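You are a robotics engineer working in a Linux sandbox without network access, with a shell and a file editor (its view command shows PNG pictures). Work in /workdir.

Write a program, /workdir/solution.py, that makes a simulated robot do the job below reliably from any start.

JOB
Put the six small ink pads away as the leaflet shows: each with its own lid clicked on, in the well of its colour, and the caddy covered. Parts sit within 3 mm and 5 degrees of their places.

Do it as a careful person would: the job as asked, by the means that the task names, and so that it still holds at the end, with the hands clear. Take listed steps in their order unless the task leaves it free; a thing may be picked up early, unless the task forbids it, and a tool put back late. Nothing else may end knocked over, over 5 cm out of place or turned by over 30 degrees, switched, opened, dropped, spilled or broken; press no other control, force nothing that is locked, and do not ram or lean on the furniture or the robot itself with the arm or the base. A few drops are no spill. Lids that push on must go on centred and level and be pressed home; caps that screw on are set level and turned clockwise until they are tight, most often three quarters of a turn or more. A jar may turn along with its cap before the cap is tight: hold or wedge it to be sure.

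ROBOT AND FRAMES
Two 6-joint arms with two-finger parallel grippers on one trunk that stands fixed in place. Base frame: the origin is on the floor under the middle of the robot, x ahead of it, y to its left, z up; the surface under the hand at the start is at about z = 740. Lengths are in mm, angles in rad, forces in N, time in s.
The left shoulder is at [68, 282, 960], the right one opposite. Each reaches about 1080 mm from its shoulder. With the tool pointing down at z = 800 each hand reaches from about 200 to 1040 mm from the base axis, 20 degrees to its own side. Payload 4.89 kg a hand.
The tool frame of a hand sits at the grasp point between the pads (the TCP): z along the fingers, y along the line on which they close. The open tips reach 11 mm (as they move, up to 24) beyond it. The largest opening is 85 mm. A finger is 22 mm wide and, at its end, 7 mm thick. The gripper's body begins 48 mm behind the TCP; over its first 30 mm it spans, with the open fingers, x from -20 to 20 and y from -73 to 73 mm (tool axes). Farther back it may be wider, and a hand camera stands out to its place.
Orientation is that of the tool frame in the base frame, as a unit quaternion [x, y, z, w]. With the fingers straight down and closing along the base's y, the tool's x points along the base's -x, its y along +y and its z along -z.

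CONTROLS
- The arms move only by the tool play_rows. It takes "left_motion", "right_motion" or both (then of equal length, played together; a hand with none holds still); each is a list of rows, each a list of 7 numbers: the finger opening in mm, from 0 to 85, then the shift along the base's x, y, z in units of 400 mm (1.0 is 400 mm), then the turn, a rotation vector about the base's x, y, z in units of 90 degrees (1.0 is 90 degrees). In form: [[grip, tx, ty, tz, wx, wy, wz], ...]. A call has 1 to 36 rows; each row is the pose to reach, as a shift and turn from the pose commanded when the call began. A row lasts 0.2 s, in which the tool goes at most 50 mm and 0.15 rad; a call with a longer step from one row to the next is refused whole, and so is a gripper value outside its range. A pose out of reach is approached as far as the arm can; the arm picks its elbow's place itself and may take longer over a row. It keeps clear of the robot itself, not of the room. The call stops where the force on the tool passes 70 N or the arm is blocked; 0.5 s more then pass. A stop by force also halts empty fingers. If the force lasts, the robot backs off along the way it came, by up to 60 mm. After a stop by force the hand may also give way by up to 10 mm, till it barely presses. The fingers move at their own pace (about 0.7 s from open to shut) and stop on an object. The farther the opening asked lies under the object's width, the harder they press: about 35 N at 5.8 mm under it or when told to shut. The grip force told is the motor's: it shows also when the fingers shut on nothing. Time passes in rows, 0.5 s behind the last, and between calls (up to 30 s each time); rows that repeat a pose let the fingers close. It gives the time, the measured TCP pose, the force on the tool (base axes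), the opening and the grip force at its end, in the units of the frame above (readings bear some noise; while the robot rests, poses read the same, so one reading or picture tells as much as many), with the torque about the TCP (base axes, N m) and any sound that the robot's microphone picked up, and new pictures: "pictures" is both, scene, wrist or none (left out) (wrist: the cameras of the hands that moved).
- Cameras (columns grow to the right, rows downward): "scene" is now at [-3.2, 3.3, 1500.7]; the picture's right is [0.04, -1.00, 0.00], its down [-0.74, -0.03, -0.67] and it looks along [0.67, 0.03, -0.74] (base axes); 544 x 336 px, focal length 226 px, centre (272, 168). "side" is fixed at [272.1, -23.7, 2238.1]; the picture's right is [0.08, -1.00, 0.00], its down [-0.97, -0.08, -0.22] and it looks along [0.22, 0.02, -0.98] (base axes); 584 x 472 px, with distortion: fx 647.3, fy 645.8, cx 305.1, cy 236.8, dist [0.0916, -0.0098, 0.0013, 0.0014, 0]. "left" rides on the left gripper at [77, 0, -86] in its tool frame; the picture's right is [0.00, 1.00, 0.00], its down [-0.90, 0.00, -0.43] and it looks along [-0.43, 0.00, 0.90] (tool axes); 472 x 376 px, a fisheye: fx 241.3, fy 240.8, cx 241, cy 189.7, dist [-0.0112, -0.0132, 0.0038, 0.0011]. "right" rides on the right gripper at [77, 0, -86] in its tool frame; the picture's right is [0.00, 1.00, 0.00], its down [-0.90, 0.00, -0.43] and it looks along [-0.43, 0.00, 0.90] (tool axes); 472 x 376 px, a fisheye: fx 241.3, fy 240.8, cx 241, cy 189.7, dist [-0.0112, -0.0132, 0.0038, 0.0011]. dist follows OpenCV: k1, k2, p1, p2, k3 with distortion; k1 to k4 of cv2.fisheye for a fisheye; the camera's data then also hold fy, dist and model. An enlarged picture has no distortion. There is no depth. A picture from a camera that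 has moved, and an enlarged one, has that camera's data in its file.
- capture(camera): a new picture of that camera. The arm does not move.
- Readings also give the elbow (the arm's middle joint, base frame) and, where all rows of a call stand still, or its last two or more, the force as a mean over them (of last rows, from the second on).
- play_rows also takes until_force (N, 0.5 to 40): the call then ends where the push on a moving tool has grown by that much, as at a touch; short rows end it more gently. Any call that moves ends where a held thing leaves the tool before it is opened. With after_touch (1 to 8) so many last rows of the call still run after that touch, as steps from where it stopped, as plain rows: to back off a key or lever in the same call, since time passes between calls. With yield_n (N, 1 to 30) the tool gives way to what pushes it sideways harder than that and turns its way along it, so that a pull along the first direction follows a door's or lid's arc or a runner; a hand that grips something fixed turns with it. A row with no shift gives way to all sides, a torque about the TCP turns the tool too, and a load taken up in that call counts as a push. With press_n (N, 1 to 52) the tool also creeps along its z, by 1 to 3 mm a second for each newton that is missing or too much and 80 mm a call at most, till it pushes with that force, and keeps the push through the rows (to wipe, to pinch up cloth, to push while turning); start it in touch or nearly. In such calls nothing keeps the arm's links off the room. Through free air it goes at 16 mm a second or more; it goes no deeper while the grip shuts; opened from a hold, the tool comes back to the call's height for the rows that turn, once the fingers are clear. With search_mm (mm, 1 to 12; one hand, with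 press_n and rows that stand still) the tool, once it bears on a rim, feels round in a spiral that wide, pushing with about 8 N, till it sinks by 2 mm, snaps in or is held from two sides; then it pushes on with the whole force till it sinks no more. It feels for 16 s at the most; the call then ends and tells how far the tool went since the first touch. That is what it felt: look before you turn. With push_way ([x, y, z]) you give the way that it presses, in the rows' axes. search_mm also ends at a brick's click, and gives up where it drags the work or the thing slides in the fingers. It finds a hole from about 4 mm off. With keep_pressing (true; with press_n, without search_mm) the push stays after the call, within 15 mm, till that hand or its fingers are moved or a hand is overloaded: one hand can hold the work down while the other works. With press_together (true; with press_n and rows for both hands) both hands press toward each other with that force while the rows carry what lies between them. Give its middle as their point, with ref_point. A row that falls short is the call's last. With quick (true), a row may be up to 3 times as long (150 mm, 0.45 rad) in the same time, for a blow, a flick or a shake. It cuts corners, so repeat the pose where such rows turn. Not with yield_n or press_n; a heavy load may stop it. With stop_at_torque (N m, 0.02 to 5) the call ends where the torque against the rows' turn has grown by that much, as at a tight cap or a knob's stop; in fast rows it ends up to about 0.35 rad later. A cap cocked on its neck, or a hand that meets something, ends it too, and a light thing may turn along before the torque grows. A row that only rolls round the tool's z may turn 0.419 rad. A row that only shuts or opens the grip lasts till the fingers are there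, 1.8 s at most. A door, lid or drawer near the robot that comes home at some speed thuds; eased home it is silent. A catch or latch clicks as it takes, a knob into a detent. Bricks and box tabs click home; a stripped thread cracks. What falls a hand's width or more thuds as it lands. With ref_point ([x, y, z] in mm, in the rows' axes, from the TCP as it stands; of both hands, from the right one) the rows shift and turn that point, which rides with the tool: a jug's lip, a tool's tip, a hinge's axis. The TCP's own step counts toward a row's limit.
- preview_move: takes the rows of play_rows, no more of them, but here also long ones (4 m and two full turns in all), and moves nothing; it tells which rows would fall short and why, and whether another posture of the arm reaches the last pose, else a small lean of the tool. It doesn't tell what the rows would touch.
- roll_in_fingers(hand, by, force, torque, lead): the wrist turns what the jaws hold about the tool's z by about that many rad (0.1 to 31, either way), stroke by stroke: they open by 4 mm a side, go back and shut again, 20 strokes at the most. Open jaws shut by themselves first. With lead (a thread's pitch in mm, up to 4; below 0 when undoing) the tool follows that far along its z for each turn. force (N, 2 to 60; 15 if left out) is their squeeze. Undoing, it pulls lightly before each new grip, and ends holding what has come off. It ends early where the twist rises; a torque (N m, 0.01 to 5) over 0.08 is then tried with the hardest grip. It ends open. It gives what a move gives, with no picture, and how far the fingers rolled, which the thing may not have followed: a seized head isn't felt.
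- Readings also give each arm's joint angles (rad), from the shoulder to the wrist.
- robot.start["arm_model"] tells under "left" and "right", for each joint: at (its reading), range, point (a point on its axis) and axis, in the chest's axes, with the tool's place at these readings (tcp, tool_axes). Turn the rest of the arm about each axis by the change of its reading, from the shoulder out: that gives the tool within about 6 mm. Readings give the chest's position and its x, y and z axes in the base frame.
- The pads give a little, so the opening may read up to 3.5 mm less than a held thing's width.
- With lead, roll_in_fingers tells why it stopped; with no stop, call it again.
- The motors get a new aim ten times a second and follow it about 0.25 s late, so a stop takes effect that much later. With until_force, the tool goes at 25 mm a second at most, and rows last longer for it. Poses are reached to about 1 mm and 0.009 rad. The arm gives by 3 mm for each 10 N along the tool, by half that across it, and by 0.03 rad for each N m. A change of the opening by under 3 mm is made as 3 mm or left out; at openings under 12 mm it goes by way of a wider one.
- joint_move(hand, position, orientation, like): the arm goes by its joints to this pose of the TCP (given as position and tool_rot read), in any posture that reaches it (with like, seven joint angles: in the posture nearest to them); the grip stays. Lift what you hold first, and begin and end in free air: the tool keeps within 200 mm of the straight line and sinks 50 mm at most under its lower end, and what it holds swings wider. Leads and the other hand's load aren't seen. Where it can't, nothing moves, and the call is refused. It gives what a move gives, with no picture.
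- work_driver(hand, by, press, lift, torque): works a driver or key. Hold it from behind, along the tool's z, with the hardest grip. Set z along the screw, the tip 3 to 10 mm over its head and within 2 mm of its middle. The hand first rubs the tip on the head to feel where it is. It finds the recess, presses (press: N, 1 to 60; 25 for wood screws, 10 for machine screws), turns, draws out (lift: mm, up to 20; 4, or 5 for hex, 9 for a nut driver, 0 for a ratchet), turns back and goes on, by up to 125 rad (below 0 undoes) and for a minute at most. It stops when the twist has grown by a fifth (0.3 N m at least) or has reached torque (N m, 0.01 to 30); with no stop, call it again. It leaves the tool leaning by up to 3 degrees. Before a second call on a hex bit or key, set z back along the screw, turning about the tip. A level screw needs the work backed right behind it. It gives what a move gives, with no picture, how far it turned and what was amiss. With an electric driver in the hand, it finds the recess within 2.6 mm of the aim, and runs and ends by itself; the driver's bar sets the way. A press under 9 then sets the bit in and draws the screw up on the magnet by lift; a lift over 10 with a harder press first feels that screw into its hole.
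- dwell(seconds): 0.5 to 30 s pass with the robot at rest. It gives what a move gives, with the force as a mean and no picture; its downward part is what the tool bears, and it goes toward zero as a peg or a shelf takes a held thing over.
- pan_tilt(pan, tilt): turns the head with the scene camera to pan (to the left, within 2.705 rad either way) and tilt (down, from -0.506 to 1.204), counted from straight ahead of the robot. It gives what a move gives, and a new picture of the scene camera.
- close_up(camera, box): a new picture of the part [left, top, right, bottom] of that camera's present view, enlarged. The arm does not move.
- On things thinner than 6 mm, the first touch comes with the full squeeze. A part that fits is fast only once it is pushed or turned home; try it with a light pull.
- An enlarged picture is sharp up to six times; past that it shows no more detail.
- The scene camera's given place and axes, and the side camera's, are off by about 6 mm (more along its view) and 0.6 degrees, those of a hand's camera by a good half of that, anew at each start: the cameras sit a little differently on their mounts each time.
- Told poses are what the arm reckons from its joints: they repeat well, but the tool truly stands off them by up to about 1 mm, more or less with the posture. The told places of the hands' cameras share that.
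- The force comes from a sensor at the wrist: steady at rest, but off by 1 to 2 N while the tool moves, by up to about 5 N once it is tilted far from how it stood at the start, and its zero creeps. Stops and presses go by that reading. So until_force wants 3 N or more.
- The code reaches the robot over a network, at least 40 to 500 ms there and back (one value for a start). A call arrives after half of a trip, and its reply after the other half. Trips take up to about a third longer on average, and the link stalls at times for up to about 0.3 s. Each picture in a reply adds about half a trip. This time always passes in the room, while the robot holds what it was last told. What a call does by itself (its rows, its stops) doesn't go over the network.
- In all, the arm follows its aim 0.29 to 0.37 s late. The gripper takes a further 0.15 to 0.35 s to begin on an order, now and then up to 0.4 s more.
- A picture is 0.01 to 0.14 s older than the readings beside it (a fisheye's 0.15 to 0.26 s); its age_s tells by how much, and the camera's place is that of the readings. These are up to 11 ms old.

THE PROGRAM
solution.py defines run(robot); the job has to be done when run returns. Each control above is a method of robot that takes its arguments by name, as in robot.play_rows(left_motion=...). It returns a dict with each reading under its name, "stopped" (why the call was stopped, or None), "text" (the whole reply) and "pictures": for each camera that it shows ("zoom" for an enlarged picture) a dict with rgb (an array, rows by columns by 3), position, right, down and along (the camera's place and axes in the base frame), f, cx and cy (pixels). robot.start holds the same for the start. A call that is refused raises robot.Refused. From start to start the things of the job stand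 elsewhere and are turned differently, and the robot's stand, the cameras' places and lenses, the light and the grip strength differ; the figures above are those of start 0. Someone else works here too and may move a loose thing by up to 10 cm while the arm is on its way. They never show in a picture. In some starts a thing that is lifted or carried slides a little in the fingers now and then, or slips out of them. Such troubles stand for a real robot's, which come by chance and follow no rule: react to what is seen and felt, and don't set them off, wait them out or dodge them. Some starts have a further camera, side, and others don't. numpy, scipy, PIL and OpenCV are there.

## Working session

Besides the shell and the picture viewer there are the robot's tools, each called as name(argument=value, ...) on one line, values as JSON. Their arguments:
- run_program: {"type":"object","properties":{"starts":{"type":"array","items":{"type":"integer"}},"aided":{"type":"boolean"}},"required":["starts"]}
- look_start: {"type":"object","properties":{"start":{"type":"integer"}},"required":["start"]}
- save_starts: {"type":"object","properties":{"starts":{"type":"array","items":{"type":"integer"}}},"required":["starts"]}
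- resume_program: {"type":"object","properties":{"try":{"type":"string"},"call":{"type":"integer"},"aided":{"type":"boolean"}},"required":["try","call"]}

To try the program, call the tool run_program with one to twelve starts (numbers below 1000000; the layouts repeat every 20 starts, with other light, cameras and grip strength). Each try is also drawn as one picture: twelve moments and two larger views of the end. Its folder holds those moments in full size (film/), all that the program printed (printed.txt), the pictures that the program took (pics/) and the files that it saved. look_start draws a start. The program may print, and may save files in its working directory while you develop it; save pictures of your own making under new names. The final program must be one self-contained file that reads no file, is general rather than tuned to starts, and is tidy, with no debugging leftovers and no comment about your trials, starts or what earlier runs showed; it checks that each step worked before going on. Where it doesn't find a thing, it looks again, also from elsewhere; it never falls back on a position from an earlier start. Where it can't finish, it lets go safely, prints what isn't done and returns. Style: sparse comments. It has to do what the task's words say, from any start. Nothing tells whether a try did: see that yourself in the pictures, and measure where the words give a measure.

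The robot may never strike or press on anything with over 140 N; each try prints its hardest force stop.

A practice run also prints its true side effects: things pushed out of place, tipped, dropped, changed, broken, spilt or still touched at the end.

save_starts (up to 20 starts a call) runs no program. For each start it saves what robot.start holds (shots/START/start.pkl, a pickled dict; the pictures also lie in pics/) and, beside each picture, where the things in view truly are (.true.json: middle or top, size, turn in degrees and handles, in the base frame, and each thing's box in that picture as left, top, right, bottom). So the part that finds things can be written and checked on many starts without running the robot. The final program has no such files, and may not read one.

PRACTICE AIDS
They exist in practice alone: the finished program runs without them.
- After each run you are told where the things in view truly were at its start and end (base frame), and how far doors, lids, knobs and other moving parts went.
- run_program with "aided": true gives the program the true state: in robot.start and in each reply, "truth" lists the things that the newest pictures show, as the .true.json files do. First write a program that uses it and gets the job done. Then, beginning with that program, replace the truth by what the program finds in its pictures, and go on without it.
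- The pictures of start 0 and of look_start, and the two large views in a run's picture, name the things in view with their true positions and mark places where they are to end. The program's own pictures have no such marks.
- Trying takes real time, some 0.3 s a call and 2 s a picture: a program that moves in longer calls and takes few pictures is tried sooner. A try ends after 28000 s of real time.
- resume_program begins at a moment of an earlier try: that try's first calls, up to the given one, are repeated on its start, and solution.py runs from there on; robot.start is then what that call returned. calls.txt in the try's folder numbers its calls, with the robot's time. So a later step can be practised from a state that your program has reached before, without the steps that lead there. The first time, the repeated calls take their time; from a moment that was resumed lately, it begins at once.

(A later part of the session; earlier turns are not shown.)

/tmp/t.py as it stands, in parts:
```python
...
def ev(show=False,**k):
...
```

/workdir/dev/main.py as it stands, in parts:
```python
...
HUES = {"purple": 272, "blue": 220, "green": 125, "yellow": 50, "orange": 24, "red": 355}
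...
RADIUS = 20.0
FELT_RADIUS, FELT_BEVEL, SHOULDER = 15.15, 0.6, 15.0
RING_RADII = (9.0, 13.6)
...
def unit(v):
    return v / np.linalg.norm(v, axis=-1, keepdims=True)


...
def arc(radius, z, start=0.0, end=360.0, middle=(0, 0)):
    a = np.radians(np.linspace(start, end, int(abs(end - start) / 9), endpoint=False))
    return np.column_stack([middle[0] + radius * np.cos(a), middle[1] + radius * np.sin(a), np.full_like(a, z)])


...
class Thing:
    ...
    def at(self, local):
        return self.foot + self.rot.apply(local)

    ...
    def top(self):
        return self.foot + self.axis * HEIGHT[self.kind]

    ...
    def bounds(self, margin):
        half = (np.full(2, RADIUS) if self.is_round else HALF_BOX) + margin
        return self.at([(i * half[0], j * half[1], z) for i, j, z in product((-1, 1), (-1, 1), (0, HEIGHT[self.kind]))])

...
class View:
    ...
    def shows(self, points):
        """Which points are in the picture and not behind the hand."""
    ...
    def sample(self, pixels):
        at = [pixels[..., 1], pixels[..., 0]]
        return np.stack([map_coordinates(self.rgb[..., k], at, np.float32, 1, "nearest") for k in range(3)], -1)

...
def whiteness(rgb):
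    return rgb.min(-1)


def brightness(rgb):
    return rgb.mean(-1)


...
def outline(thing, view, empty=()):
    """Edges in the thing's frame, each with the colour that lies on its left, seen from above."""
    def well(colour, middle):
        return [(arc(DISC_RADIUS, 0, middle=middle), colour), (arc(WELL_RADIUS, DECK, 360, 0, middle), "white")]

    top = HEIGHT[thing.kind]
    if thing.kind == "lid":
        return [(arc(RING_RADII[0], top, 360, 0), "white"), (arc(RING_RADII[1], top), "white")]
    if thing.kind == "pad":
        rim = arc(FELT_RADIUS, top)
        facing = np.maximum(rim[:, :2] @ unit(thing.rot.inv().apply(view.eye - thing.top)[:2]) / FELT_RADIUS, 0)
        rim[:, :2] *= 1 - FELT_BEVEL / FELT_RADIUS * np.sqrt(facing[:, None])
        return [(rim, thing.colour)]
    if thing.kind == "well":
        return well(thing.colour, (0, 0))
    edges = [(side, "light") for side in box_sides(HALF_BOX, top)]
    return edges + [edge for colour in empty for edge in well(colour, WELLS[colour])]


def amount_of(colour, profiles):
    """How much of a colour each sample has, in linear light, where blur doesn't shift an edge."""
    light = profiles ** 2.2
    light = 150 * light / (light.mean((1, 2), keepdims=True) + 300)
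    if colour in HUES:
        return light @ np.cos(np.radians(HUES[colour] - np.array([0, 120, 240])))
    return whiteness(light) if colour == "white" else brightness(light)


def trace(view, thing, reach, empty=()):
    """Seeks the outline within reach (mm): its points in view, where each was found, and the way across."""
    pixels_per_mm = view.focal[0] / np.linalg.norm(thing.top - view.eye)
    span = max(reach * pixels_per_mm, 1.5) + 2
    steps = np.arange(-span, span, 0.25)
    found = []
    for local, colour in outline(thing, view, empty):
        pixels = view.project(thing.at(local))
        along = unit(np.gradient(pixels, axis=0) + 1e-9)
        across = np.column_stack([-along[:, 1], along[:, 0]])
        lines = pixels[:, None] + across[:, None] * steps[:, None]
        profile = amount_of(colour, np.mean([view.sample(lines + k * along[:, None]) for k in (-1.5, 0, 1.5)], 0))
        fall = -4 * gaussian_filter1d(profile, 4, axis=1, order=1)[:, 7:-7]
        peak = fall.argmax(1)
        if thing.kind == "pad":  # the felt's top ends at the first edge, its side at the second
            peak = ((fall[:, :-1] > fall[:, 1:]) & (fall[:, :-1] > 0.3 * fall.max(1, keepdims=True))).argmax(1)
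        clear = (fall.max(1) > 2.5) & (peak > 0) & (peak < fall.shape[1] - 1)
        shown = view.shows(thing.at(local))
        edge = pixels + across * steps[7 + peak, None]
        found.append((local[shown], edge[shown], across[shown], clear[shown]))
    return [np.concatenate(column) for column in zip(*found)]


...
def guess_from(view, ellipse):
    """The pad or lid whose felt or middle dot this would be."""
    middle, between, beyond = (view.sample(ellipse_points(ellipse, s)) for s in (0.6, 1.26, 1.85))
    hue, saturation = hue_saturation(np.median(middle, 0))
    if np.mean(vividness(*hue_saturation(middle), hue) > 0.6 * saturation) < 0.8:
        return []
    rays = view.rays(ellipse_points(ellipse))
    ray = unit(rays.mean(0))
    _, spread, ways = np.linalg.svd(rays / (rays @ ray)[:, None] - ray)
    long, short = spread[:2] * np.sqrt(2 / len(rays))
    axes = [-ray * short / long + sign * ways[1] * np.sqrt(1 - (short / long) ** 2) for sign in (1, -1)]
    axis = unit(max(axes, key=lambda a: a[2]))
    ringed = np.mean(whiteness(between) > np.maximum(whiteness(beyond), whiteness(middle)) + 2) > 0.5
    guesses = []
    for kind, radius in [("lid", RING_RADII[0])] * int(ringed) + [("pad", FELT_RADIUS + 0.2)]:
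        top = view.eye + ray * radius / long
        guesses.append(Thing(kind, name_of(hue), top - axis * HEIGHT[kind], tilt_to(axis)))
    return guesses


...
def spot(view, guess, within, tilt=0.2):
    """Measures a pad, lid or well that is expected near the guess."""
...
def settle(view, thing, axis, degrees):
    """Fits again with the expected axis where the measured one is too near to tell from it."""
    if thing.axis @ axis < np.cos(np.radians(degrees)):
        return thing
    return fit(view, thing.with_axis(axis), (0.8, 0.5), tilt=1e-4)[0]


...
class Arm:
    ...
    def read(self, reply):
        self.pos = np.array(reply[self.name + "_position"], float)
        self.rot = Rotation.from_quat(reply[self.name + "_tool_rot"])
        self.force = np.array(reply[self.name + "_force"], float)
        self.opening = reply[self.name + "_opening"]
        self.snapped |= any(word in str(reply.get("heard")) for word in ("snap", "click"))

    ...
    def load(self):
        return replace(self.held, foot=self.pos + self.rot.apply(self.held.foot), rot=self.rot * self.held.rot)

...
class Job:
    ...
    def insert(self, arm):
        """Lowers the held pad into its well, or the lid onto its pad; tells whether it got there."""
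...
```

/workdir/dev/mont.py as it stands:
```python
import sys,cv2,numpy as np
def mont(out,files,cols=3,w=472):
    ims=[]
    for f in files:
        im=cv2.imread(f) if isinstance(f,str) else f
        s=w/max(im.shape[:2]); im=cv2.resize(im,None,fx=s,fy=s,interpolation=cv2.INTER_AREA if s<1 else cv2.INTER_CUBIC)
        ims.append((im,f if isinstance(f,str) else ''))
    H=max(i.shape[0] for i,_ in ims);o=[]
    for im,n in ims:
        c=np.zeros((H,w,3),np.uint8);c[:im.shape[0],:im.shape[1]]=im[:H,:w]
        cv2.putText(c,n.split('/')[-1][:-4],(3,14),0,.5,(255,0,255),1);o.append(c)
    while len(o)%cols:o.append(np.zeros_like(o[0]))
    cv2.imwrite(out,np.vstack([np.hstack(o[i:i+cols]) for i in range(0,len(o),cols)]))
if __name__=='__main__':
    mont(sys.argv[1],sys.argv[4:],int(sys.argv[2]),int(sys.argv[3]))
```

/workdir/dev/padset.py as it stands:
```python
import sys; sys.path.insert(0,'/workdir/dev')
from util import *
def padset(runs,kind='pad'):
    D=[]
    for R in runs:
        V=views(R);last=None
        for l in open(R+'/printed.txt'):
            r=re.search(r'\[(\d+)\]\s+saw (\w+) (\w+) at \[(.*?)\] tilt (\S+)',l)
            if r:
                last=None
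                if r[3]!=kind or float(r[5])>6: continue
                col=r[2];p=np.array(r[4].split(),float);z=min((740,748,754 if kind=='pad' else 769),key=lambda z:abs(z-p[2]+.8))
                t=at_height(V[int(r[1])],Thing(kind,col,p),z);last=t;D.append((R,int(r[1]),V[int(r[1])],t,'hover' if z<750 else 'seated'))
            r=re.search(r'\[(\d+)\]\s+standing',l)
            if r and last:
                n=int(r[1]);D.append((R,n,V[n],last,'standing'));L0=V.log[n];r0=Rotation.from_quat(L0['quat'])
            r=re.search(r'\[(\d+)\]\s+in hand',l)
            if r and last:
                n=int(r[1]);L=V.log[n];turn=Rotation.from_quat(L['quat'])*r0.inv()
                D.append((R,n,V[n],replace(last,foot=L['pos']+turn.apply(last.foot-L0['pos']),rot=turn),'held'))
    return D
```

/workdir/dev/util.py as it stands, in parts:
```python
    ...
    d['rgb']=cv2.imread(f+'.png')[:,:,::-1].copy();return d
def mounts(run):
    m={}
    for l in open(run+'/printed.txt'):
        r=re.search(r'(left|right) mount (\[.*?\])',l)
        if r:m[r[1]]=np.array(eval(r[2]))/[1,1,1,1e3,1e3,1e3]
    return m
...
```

```bash
cd /workdir && sed -n 800,1170p dev/main.py
```

```text
            arm = max(self.arms, key=lambda a: min(a.spare_reach(pos, hand_rot(yaw, 5)), 20) + 5 * (a is self.active))
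            self.go_look(arm, pos, hand_rot(yaw, 5))
            view = arm.look()
            self.note_cover([view], feet) if kind == "cover" else self.note([view])
            if key in self.things:
                return
        if kind == "pad":
            seated = Thing(*key, self.seat(*key))
            grasp = self.plan_grasp(seated)
            self.use(grasp.arm).travel(grasp.hover, grasp.rot, self.safe, grip=grasp.opening)
            if self.measure(grasp.arm, seated):
                self.things[key] = seated
                return
        for turned in (False, True):
            views = self.survey(turned)
            if kind == "cover":
                self.note_cover(views, feet)
            if key in self.things:
                return
        raise Trouble("it isn't to be seen")

    # ------------------------------------------------------------ taking

    def cover_yaws(self, cover, yaw):
        """The hand's yaws that line the cover up with the caddy, if it is taken at this yaw."""
        turned = wrap(yaw + self.caddy.yaw - cover.yaw, 180)
        return [turned]

    def reaches_seat(self, arm, thing, yaw):
        standing = replace(thing, foot=self.seat(thing.kind, thing.colour), rot=LEVEL)
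        yaws = self.cover_yaws(thing, yaw) if thing.kind == "cover" else (0, -20 * arm.side)
        poses = [grasp_pose(standing, y, LEAN) for y in yaws]
        return max(arm.spare_reach(pos + HOVER * UP, rot) for pos, rot in poses)

    def plan_grasp(self, thing):
        """The grasp with room for the fingers that, if it can be, also serves for putting the thing in."""
        others, width = self.others(thing), WIDTH[thing.kind]
        ground = thing.foot[2] - RADIUS * np.sin(np.radians(thing.tilt))
        best, choice = -np.inf, None
        for yaw, lean in product(range(-110, 111, 10), (LEAN, 0, 28)):
            pos, rot = grasp_pose(thing, yaw, lean)
            hover = pos + HOVER * thing.axis
            for opening in (width + 16, width + 8):
                points = pos + rot.apply(hand_points(opening))
                room = min([other.gap(points) for other in others] + [8])
                fit_score = (4 * room + 20 * min(room - 1, 0) + 20 * min(points[:, 2].min() - ground - 1.5, 0)
                             + opening / 2 - abs(yaw) / 15 - thing.tilt * abs(rot.apply([0, 1, 0])[2]) * 2)
                if thing.kind == "cover":
                    fit_score -= abs(self.cover_yaws(thing, yaw)[0]) / 15 + abs(wrap(yaw - thing.yaw, 180)) / 15
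                for arm in self.arms:
                    spare = min(arm.spare_reach(pos, rot), arm.spare_reach(hover, rot))
                    if spare < 6:
                        continue
                    score = fit_score + min(spare, 30) / 3
                    if lean == LEAN:
                        to_seat = self.reaches_seat(arm, thing, yaw)
                        score += 20 + (20 + min(to_seat, 30) / 3 if to_seat > 10 else 0)
                    if arm is self.active:
                        score += 2 + 2 * (abs(yaw - arm.yaw) < 5)
                    if score > best:
                        best, choice = score, Grasp(arm, pos, rot, opening, hover)
        if choice is None:
            raise Trouble("it lies out of reach")
        return choice

    def measure(self, arm, thing):
        """A close look at a loose thing; None if it isn't there."""
        if thing.kind == "cover":
            view = arm.look()
            cover, share = fit(view, thing, (10, 5, 2, 1))
            return settle(view, cover, UP, 1) if min(share, cover_likeness(view, cover)) > 0.5 else None
        view = arm.look(thing.bounds(10))
        seen = spot(view, thing, 25)
        if seen is None or (seen.foot[2] < self.floor - 8 and self.over_well(seen)):
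            return None
        print(f"   saw {seen} at {seen.foot.round(1)} tilt {seen.tilt:.1f} hue {hue_of(view, seen):.0f}")
        if name_of(hue_of(view, seen)) != thing.colour:
            return None
        seen = settle(view, seen, UP, 4)
        ground = min(self.floor - np.array([14, BOTTOM, 0]), key=lambda z: abs(z - seen.foot[2]))
        return at_height(view, seen, ground) if seen.tilt < 1 and abs(ground - seen.foot[2]) < 3 else seen

    def approach(self, kind, colour):
        """Brings a hand over the thing and returns its grasp, planned from a fresh look."""
        key, before = (kind, colour), None
        if key not in self.things:
            self.search(*key)
        grasp = self.plan_grasp(self.things[key])
        for _ in range(10):
            arm = self.use(grasp.arm)
            arm.travel(grasp.hover, grasp.rot, self.safe, grip=grasp.opening)
            seen = self.measure(arm, self.things[key])
            if seen:
                self.things[key] = seen
            else:
                self.search(*key)
            grasp = self.plan_grasp(self.things[key])
            if seen and grasp.arm is arm:
                if np.linalg.norm(grasp.hover - arm.aim) < 15 and degrees_between(grasp.rot, arm.aim_rot) < 12:
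                    return grasp
                if before and apart(before.foot, seen.foot) < 3:
                    arm.travel(grasp.hover, grasp.rot, self.safe, grip=grasp.opening)
                    return grasp
            before = seen
        raise Trouble("it can't be measured")

    def pick(self, thing, grasp):
        """Takes the thing and lifts it; tells whether it is in the fingers."""
        arm, width = grasp.arm, WIDTH[thing.kind]
        arm.move((grasp.pos + 35 * thing.axis, grasp.rot), grip=grasp.opening)
        arm.feel_to(grasp.pos)
        if np.linalg.norm(arm.pos - grasp.pos) > 3:
            print(f"   snag at {(arm.pos - grasp.pos).round(1)}")
            self.snags += [Thing("lid", "", grasp.pos + grasp.rot.apply([0, side * (grasp.opening / 2 + 20), TIP + 4]))
                           for side in (-1, 1)]
        else:
            arm.move(grip=width - 10)
            print(f"   shut {arm.opening}")
            if thing.is_round: print("   standing", getattr(spot(arm.look(thing.bounds(10)), thing, 20), "foot", np.zeros(3)).round(2))
            if abs(arm.opening - width) < 4:
                arm.take(thing)
                arm.move((grasp.hover, grasp.rot), step=20.0)
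                return True
            arm.move(grip=grasp.opening)
        arm.move((grasp.hover, grasp.rot))
        return False

    # ------------------------------------------------------------ putting

    def plan_release(self, arm, foot):
        """The hand's yaw with most room and reach for standing the held pad or lid at foot; None if there is none."""
        others = self.others(replace(arm.held, foot=foot))
        best, choice = -np.inf, None
        for yaw in range(-60, 61, 5):
            pos, rot = arm.pose_for(foot, yaw)
            points = pos + rot.apply(hand_points(2 * RADIUS + 7))
            room = min([other.gap(points) for other in others] + [3])
            spare = min(arm.spare_reach(pos, rot), arm.spare_reach(pos + HOVER * UP, rot))
            score = 4 * room + min(spare, 30) / 5 - abs(yaw) / 20
            if spare > 6 and score > best:
                best, choice = score, yaw
        return choice

    def free_spot(self, arm):
        """A clear place near the caddy's front that both hands reach."""
        load = arm.load()
        others = [thing for key, thing in self.things.items() if key != (load.kind, load.colour)] + [self.caddy]
        wanted = self.caddy.foot - [150, 0, BOTTOM]

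        def cost(foot):
            room = min(thing.gap(foot[None]) for thing in others) - RADIUS
            pos, rot = grasp_pose(replace(load, foot=foot, rot=LEVEL), 0, LEAN)
            spare = min(a.spare_reach(pos + HOVER * UP, rot) for a in self.arms)
            return 20 * max(35 - room, 0) + 20 * max(20 - spare, 0) + apart(foot, wanted) + abs(foot[0] - wanted[0])

        return min((wanted + [dx, dy, 0] for dx in range(-240, 31, 15) for dy in range(-240, 241, 15)), key=cost)

    def set_down(self, arm, foot=None, yaw=0.0):
        """Stands the held thing on a free place, to be taken anew."""
        foot = self.free_spot(arm) if foot is None else foot
        pos, rot = arm.pose_for(foot, yaw)
        arm.travel(pos + HOVER * UP, rot, self.safe)
        arm.feel_to(pos - 12 * UP)
        load = arm.load()
        print(f"   set down {load} at {load.foot.round(1)}")
        self.things[load.kind, load.colour] = load
        arm.let_go()
        arm.shift(HOVER * UP)

    def sight_seat(self, arm):
        """One look at the held pad or lid and at what it goes into; gives the latter's foot."""
        load = arm.load()
        target = Thing("well" if load.kind == "pad" else "pad", load.colour, self.seat("pad", load.colour))
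        view = arm.look(np.vstack([load.bounds(0), target.bounds(5)]))
        seen = spot(view, load, 20)
        if seen is not None:
            print(f"   in hand {(seen.foot - load.foot).round(2)} tilt {seen.tilt:.1f}", end="")
            seen = settle(view, seen, load.axis, 2)
            print(f" -> {(seen.foot - load.foot).round(2)}")
            arm.take(seen)
        found = spot(view, target, 25, tilt=1e-4)
        if found is None or name_of(hue_of(view, found)) != load.colour or abs(found.foot[2] - self.floor) > 5:
            return None
        print(f"   target off {(found.foot - target.foot).round(2)}", end="")
        if load.kind == "lid":
            found = at_height(view, found, self.floor)
        print(f" -> {(found.foot - target.foot).round(2)}")
        self.set_caddy(replace(self.caddy, foot=self.caddy.foot + (found.foot - target.foot) * [1, 1, 0]))
        return found.foot + (SHOULDER if load.kind == "lid" else 0) * UP

    def insert(self, arm):
        """Lowers the held pad into its well, or the lid onto its pad; tells whether it got there."""
        kind, colour, missed = arm.held.kind, arm.held.colour, []
        for _ in range(6):
            yaw = self.plan_release(arm, self.seat(kind, colour))
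            if yaw is None:
                return False
            pos, rot = arm.pose_for(self.seat(kind, colour), yaw)
            arm.travel(pos + HOVER * UP, rot, self.safe)
            foot = self.sight_seat(arm)
            if foot is None:
                self.find_caddy(arm)
                continue
            pos, rot = arm.pose_for(foot, yaw)
            if degrees_between(rot, arm.aim_rot) > 3:
                continue
            arm.move((pos + 30 * UP, rot), (pos + 14 * UP, rot), step=15.0)
            for _ in range(3):
                goal = pos + about_z(yaw).apply([*likeliest_offset(arm.bias[kind], missed), 0])
                arm.move((goal + 11 * UP, rot))
                arm.feel_to(goal - 4 * UP)
                off = about_z(-yaw).apply(arm.load().foot - foot)
                print(f"   touch {off.round(2)} for {about_z(-yaw).apply(goal - pos)[:2].round(2)} yaw {yaw} {arm.name}")
                if off[2] < (3.5 if kind == "pad" else 2.3):
                    arm.bias[kind] = (arm.bias[kind] + off[:2]) / 2 if missed else arm.bias[kind]
                    return True
                missed.append(off[:2])
            arm.shift(HOVER * UP)
        return False

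    def press(self, arm, limit):
        """Pushes down in small steps until the lid snaps, the force is reached or the hand sinks."""
        start = arm.aim
        for _ in range(12):
            if arm.snapped or arm.force[2] > limit or arm.pos[2] < start[2] - 4:
                break
            arm.shift(-3 * UP)
        print(f"   pressed {arm.force} sank {arm.pos[2] - start[2]:.1f} snapped {arm.snapped}")
        arm.move((np.array([*start[:2], arm.pos[2]]), arm.aim_rot))

    def press_from_above(self, arm, lid):
        rot = hand_rot(arm.yaw, LEAN)
        pos = lid.top - rot.apply(SHUT_TIP)
        arm.move((pos + 30 * UP, rot), grip=0)
        arm.move(rest=4)
        arm.feel_to(pos - 4 * UP)
        self.press(arm, 46)
        arm.shift(HOVER * UP)

    def put_part(self, kind, colour):
        key = (kind, colour)
        grasp = self.approach(*key)
        arm, thing = grasp.arm, self.things[key]
        arm.snapped = False
        if not self.is_seated(thing):
            if not self.pick(thing, grasp):
                return False
            lean = np.degrees(np.arccos(-arm.held.axis[2]))
            if abs(lean - LEAN) > 5 or not self.insert(arm):
                self.set_down(arm)
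                return False
            if kind == "lid":
                self.press(arm, 24)
            self.things[key] = replace(arm.load(), foot=self.seat(*key))
            arm.let_go()
            arm.shift(HOVER * UP, rest=2)
            thing = self.measure(arm, self.things[key])
        if kind == "lid" and thing and self.is_seated(thing) and not arm.snapped:
            self.press_from_above(arm, thing)
            thing = self.measure(arm, thing)
        if thing:
            self.things[key] = thing
        return bool(thing) and self.is_seated(thing)

    def put_cover(self):
        key = ("cover", "")
        if key not in self.things:
            self.search(*key)
        self.find_caddy(self.plan_grasp(self.things[key]).arm)
        grasp = self.approach(*key)
        arm, cover = grasp.arm, self.things[key]
        taken_at = arm.yaw
        print(f"   cover at {cover.foot.round(1)} yaw {cover.yaw:.1f} tilt {cover.tilt:.1f}; caddy {self.caddy.foot.round(1)} yaw {self.caddy.yaw:.1f}")
        if not self.pick(cover, grasp):
            return False
        if not self.close_caddy(arm):
            self.set_down(arm, cover.foot, taken_at)
            return False
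        self.things[key] = arm.load()
        arm.let_go()
        arm.shift(HOVER * UP)
        self.go_look(arm, self.caddy.foot + [-35, 0, 170], hand_rot(0, 5))
        cover = self.measure(arm, self.things[key])
        if cover:
            print(f"   cover off {(cover.foot - self.seat(*key)).round(1)} tilt {cover.tilt:.1f}")
            self.things[key] = cover
        return bool(cover) and self.is_seated(cover)

    def close_caddy(self, arm):
        """Lowers the held cover until its lip is in the caddy; tells whether it got there."""
        foot, missed = self.seat("cover", ""), []
        for _ in range(4):
            pos, rot = arm.pose_for(foot, self.cover_yaws(arm.load(), arm.yaw)[0])
            arm.travel(pos + rot.apply([25, 0, 0]) + 40 * UP, rot, self.safe + 10)
            view = arm.look()
            seen, share = fit(view, arm.load(), (12, 6, 3, 1.5, 1), height=2, tilt=0.05)
            print(f"   in hand {(seen.foot - arm.load().foot).round(2)} yaw {seen.yaw - arm.load().yaw:.2f} tilt {seen.tilt:.1f} share {share:.2f}")
            if share > 0.5:
                arm.take(seen)
            yaw = self.cover_yaws(arm.load(), arm.yaw)[0]
            pos, rot = arm.pose_for(foot, yaw)
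            arm.move((pos + 30 * UP, rot), step=15.0)
            for _ in range(3):
                goal = pos + about_z(yaw).apply([*likeliest_offset(np.zeros(2), missed), 0])
                arm.move((goal + 11 * UP, rot), step=15.0)
                arm.feel_to(goal - 4 * UP)
                off = about_z(-yaw).apply(arm.load().foot - foot)
                print(f"   touch {off.round(2)} for {about_z(-yaw).apply(goal - pos)[:2].round(2)} yaw {yaw} {arm.name}")
                if off[2] < 2:
                    return True
                missed.append(off[:2])
            arm.shift(30 * UP)
        return False

    def put(self, kind, colour):
        key = (kind, colour)
        self.snags = []
        for _ in range(10):
            try:
                print(f"{colour} {kind}")
                if self.put_cover() if kind == "cover" else self.put_part(*key):
                    self.done.add(key)
                    return
            except Dropped:
                print(f"the {colour} {kind} slipped out of the fingers")
                arm = self.active
                self.things[key] = replace(self.things[key], foot=np.array([*arm.pos[:2], self.floor]), rot=LEVEL)
                arm.shift(max(self.safe - arm.aim[2], 0) * UP)
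                self.search(*key)
        raise Trouble("it wouldn't go in")

    def work(self):
        self.get_ready()
        for key, thing in sorted(self.things.items()):
            print("map", thing, thing.foot.round(), round(thing.tilt))
        for kind in ("pad", "lid"):
            for colour in HUES:
                self.put(kind, colour)
        self.put("cover", "")

    def withdraw(self):
        for arm in self.arms:
            if arm.held:
                self.set_down(arm)
            self.park(arm)


LOG = []


def run(robot):
    try:
        run_(robot)
    finally:
        import pickle
        pickle.dump(LOG, open("log.pkl", "wb"))


def run_(robot):
    job = Job(robot)
    try:
        job.work()
    except (Trouble, robot.Refused) as trouble:
        print("Not finished:", trouble)
    job.withdraw()
```

```bash
cd /workdir && cp /tmp/t.py dev/sil.py && cat > /tmp/t2.py <<'E'
import sys; sys.path.insert(0,'dev')
from sil import *
ev(ref=8,R=15.4,b=.3,zb=19.15)
ev(ref=8,R=15.4,b=.4,zb=19.3)
ev(ref=8,R=15.4,b=.5,zb=19.4)
ev(ref=8,R=15.4,b=.3,zb=19.5)
E
time python /tmp/t2.py; nproc
```

```text
{'R': 15.4, 'b': 0.3, 'zb': 19.15, 'ref': 8, 'eps': 20}
    hover 36 [-0.38 -0.12 -0.54  1.  ] [0.27 0.32 0.37 0.02] 0.95
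    standing 35 [-0.3  -0.08 -0.47  1.  ] [0.28 2.04 2.01 0.03] 0.9
    held 34 [-0.27 -0.22 -0.83  1.  ] [0.52 2.85 2.93 0.04] 0.88
    seated 17 [-0.33 -0.33 -0.65  1.  ] [0.32 2.87 2.95 0.03] 0.92
{'R': 15.4, 'b': 0.4, 'zb': 19.3, 'ref': 8, 'eps': 20}
    hover 36 [-0.9   0.56 -0.4   1.  ] [0.26 0.34 0.38 0.02] 0.95
    standing 35 [-0.62  0.58 -0.36  1.  ] [0.27 2.04 1.98 0.03] 0.9
    held 34 [-0.61  0.23 -0.62  1.  ] [0.51 2.9  2.96 0.05] 0.85
    seated 17 [-0.83  0.27 -0.46  1.  ] [0.32 2.88 2.95 0.03] 0.92
{'R': 15.4, 'b': 0.5, 'zb': 19.4, 'ref': 8, 'eps': 20}
    hover 36 [-1.32  1.16 -0.2   1.  ] [0.27 0.46 0.37 0.02] 0.95
    standing 35 [-0.91  0.92 -0.04  1.  ] [0.28 2.   1.99 0.03] 0.88
    held 34 [-0.87  0.5  -0.55  1.  ] [0.51 2.93 2.98 0.04] 0.85
    seated 17 [-1.18  0.69 -0.33  1.  ] [0.33 2.89 2.96 0.03] 0.92
{'R': 15.4, 'b': 0.3, 'zb': 19.5, 'ref': 8, 'eps': 20}
    hover 36 [-0.99  0.64 -0.37  1.  ] [0.25 0.4  0.36 0.02] 0.95
    standing 35 [-0.8   0.69 -0.17  1.  ] [0.29 1.99 1.99 0.03] 0.9
    held 34 [-0.84  0.28 -0.68  1.  ] [0.44 2.95 2.93 0.04] 0.85
    seated 17 [-0.84  0.28 -0.44  1.  ] [0.3  2.85 2.93 0.02] 0.95
2
real	0m16.766s
user	0m16.702s
sys	0m0.152s
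```

```bash
cd /workdir && cat > /tmp/t2.py <<'E'
import sys; sys.path.insert(0,'dev')
from sil import *
ev(ref=8,R=15.4,b=.3,zb=19.0)
ev(ref=8,R=15.38,b=.2,zb=19.05,show=True)
E
time python /tmp/t2.py | awk 'NR<7 || /held|seated|^ |^{/'
```

```text
{'R': 15.4, 'b': 0.3, 'zb': 19.0, 'ref': 8, 'eps': 20}
    hover 36 [-0.13 -0.41 -0.65  1.  ] [0.25 0.31 0.36 0.02] 0.95
    standing 35 [-0.08 -0.45 -0.6   1.  ] [0.3  2.04 2.   0.04] 0.87
    held 34 [ 0.   -0.68 -0.88  1.  ] [0.53 2.86 2.9  0.04] 0.87
    seated 17 [-0.05 -0.61 -0.72  1.  ] [0.32 2.88 2.93 0.03] 0.92
012_start0 27 purple hover [-0.16 -0.84 -0.96  0.97]
012_start0 29 purple held [-1.2   0.14 -0.65  0.9 ]
012_start0 30 purple seated [-0.06 -1.32 -1.39  0.95]
012_start0 34 blue held [-1.24 -0.05 -0.99  0.9 ]
012_start0 35 blue seated [-0.2  -1.15 -1.29  0.95]
012_start0 38 green held [-1.33 -0.18 -1.11  0.87]
012_start0 39 green seated [-0.26 -1.59 -1.79  0.95]
012_start0 42 yellow held [-1.14  0.47 -0.73  0.88]
012_start0 43 yellow held [ 0.11  0.56 -0.87  0.93]
013_start0 20 purple held [-0.99  0.77 -0.19  0.92]
013_start0 21 purple seated [ 0.07 -0.86 -0.78  0.97]
013_start0 25 blue held [-0.92  0.52 -0.12  0.9 ]
013_start0 26 blue seated [ 0.09 -0.44 -0.37  0.95]
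013_start0 29 green held [-0.9  -0.08 -0.96  0.97]
013_start0 30 green seated [ 0.12 -0.97 -0.96  1.  ]
013_start0 39 yellow held [ 0.03 -0.44  0.03  0.97]
013_start0 40 yellow seated [ 0.12 -0.12  0.06  0.95]
013_start0 43 orange held [ 0.22 -0.13  0.17  0.97]
013_start0 44 orange seated [-0.78 -0.32 -0.75  1.  ]
013_start0 47 red held [-0.29 -0.29 -0.8   0.97]
013_start0 48 red seated [-0.72 -0.43 -0.79  1.  ]
013_start1 32 purple held [-0.19  0.47  0.17  1.  ]
013_start1 33 purple seated [ 0.41 -0.43 -0.09  1.  ]
013_start1 38 blue held [ 0.09 -0.99 -0.77  1.  ]
013_start1 39 blue seated [ 0.25 -0.8  -0.57  1.  ]
013_start1 42 green held [ 0.5  -1.32 -0.98  1.  ]
013_start1 43 green held [-0.64 -1.15 -2.41  1.  ]
013_start1 44 green held [ 0.41 -1.35 -1.08  1.  ]
013_start1 45 green held [ 0.48 -0.92 -0.35  1.  ]
013_start1 46 green held [ 0.16 -1.01 -0.92  1.  ]
013_start1 47 green held [-0.08 -1.43 -1.58  1.  ]
013_start1 48 green seated [ 0.08 -0.99 -0.95  1.  ]
013_start1 54 yellow held [ 0.58 -1.36 -0.79  0.94]
013_start1 55 yellow seated [ 0.09 -0.66 -0.57  1.  ]
013_start1 58 orange held [ 0.6  -0.94 -0.21  0.94]
013_start1 59 orange held [ 0.65 -1.16 -0.1   0.91]
013_start1 61 orange seated [0.31 7.99 8.24 1.  ]
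013_start1 62 orange seated [0.26 8.26 8.47 1.  ]
013_start1 64 orange held [-0.12 11.41 11.29  0.95]
013_start1 65 orange held [ 0.36 11.   11.35  0.95]
013_start1 66 orange seated [ 0.31 -0.7  -0.45  1.  ]
013_start1 69 red held [ 0.12 -1.46 -1.33  1.  ]
013_start1 70 red held [ 0.11 -1.   -0.82  1.  ]
013_start1 82 red held [ 0.57 -1.43 -0.94  1.  ]
013_start1 83 red held [-0.07 -0.58 -0.62  1.  ]
013_start1 89 red held [ 0.14 -1.48 -1.34  1.  ]
013_start1 90 red held [ 0.13 -1.23 -1.12  1.  ]
013_start1 96 red held [ 0.11 -1.43 -1.31  1.  ]
013_start1 97 red held [-0.33 -0.76 -1.29  1.  ]
013_start2 29 purple held [-0.06 -0.07 -0.15  1.  ]
013_start2 30 purple held [0.1  0.09 0.25 1.  ]
013_start2 31 purple seated [ 0.51 -0.37  0.05  1.  ]
{'R': 15.38, 'b': 0.2, 'zb': 19.05, 'ref': 8, 'eps': 20}
    hover 36 [ 0.02 -0.45 -0.49  1.  ] [0.23 0.32 0.36 0.02] 0.92
    standing 35 [ 0.02 -0.44 -0.51  1.  ] [0.3  2.04 2.02 0.03] 0.88
    held 34 [ 0.09 -0.67 -0.8   1.  ] [0.58 2.86 2.89 0.04] 0.87
    seated 17 [ 0.09 -0.66 -0.57  1.  ] [0.35 2.88 2.96 0.02] 0.95
real	0m9.162s
user	0m9.292s
sys	0m0.072s
```

```bash
cd /workdir && cp dev/main.py dev/main_v1.py && python - <<'E'
import re
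s=open('dev/main.py').read()
s=s.replace('''FELT_RADIUS, FELT_BEVEL, SHOULDER = 15.15, 0.6, 15.0''','''FELT_RADIUS, FELT_BEVEL, NECK_TOP, SHOULDER = 15.33, 0.2, 19.05, 15.0''')
old=s[s.index('''        rim = arc(FELT_RADIUS, top)'''):s.index('''    if thing.kind == "well":''')]
s=s.replace(old,'''        x, y, _ = thing.rot.inv().apply(view.eye - thing.foot)
        near = np.degrees(np.arctan2(y, x))
        far_rim = arc(FELT_RADIUS, top, near + 90, near + 279)
        far_rim[:, :2] *= 1 - FELT_BEVEL / FELT_RADIUS * np.sin(np.linspace(0, np.pi, len(far_rim)))[:, None]
        return [(far_rim, thing.colour), (arc(FELT_RADIUS, NECK_TOP, near - 81, near + 90), thing.colour)]
''')
old=s[s.index('def amount_of('):s.index('def trace(')]
s=s.replace(old,'''def tint(rgb, colour):
    return rgb @ np.cos(np.radians(HUES[colour] - np.array([0, 120, 240])))


def drop(profiles):
    return -4 * gaussian_filter1d(profiles, 4, axis=1, order=1)[:, 7:-7]


def end_of(colour, profiles, shaded):
    """Where the colour ends in each row of samples, and whether that is clear. Blur is even only in linear light."""
    light = profiles ** 2.2
    light = 150 * light / (light.mean((1, 2), keepdims=True) + 300)
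    if shaded:
        fall = 2 * drop(400 * tint(profiles, colour) / (profiles.sum(-1) + 20))
        nearness = np.exp(-((np.arange(fall.shape[1]) - fall.argmax(1)[:, None]) / 11) ** 2)
        place = (np.linalg.norm(drop(light), axis=-1) * nearness).argmax(1)
    else:
        fall = drop(tint(light, colour) if colour in HUES else whiteness(light) if colour == "white" else brightness(light))
        place = fall.argmax(1)
    return place + 7, (fall.max(1) > 2.5) & (fall.argmax(1) > 0) & (fall.argmax(1) < fall.shape[1] - 1)


''')
old=s[s.index('        profile = amount_of('):s.index('        found.append((local[shown]')]
s=s.replace(old,'''        profiles = np.mean([view.sample(lines + k * along[:, None]) for k in (-1.5, 0, 1.5)], 0)
        place, clear = end_of(colour, profiles, shaded=thing.kind == "pad")
        shown = view.shows(thing.at(local))
        edge = pixels + across * steps[place, None]
''')
s=s.replace('[("pad", FELT_RADIUS + 0.2)]','[("pad", FELT_RADIUS + 0.3)]')
# debug prints go to a file
s=re.sub(r'print\((f?"   |f"\{arm.name\} mount|f" -> |"map"|f"\{colour\} \{kind\}")',r'dbg(\1',s)
s=s.replace('LOG = []\n','''LOG = []


def dbg(*a, **k):
    with open("debug.txt", "a") as f:
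        print(*a, **k, file=f)
''')
s=s.replace('np.vstack([load.bounds(0), target.bounds(5)])','np.vstack([load.bounds(3), target.bounds(5)])')
s=s.replace('settle(view, seen, load.axis, 2)','settle(view, seen, load.axis, 2.5 if load.kind == "pad" else 1.5)')
open('dev/main.py','w').write(s)
u=open('dev/util.py').read()
u=u.replace("def mounts(run):","def dbgfile(run): return run+'/debug.txt' if os.path.exists(run+'/debug.txt') else run+'/printed.txt'\ndef mounts(run):").replace("open(run+'/printed.txt')","open(dbgfile(run))")
open('dev/util.py','w').write(u)
u=open('dev/padset.py').read().replace("open(R+'/printed.txt')","open(dbgfile(R))")
open('dev/padset.py','w').write(u)
E
grep -n "print(" dev/main.py
cat > /tmp/t3.py <<'E'
import sys; sys.path.insert(0,'dev')
from padset import *
D=padset(['runs/012_start0','runs/013_start0','runs/013_start1','runs/013_start2'])
o={}
for R,n,v,t0,tag in D:
    t=spot(v,t0,25)
    if t is None: print('none',R,n,tag);continue
    u=settle(v,t,t0.axis,10)
    d=np.linalg.norm(u.top-v.eye)/(v.eye[2]-u.top[2]);w=unit((u.top-v.eye)*[1,1,0])
    o.setdefault(tag,[]).append([(t.axis-t0.axis)@w*57,(u.foot[2]-t0.foot[2])*d,(t.foot[2]-t0.foot[2])*d,d])
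for tag,a in o.items(): a=np.array(a);print('   ',tag,len(a),np.median(a,0),1.48*np.median(abs(a-np.median(a,0)),0))
E
time python /tmp/t3.py
```

```text
1134:                print(f"the {colour} {kind} slipped out of the fingers")
1162:        print(*a, **k, file=f)
1178:        print("Not finished:", trouble)
    hover 36 [ 0.03  0.02 -0.01  1.28] [0.2  0.29 0.4  0.02]
    standing 35 [ 0.06 -0.05 -0.13  1.68] [0.29 0.54 0.65 0.05]
    held 34 [ 0.06 -0.31 -0.38  1.71] [0.45 0.97 0.6  0.06]
    seated 17 [ 0.14 -0.15 -0.16  1.27] [0.2  0.52 0.45 0.01]
real	0m13.403s
user	0m18.210s
sys	0m0.532s
```

```bash
cd /workdir && grep -h -B3 "shut" runs/013_start*/printed.txt | grep -E "shut|^[a-z]+ (pad|lid)|cover" | tr -s ' \n' ' ' | head -c 2500
```

```text
purple pad shut 39.7 blue pad shut 39.7 green pad shut 39.7 yellow pad shut 34.5 yellow pad shut 32.5 yellow pad shut 33.6 yellow pad shut 40.0 orange pad shut 39.7 red pad shut 39.7 purple lid shut 40.0 blue lid shut 40.0 green lid shut 40.0 yellow lid shut 39.7 orange lid shut 40.0 red lid shut 40.0 cover [76] [77] cover at [ 817.6 -315.1 747.5] yaw -1.1 tilt 0.0; caddy [819.3 -50.3 753.9] yaw 0.1 shut 25.5 purple pad shut 40.0 blue pad shut 39.6 green pad shut 39.6 yellow pad shut 39.6 shut 39.6 orange pad shut 39.6 orange pad shut 39.6 red pad shut 40.0 red pad shut 40.0 red pad shut 40.0 red pad shut 40.0 red pad shut 40.0 red pad shut 40.0 red pad shut 40.0 red pad shut 40.0 red pad shut 40.0 red pad shut 40.0 purple pad shut 40.0 blue pad shut 35.2 blue pad shut 35.2 blue pad shut 35.2 blue pad shut 35.2 blue pad shut 35.2 blue pad shut 35.2 blue pad shut 35.2 blue pad shut 35.2 blue pad shut 35.2 blue pad shut 35.2 
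```

```bash
cd /workdir && sed -i 's/if abs(arm.opening - width) < 4:/if abs(arm.opening - width) < 1.5:/' dev/main.py && cp dev/main.py solution.py
```

```text
(no output)
```

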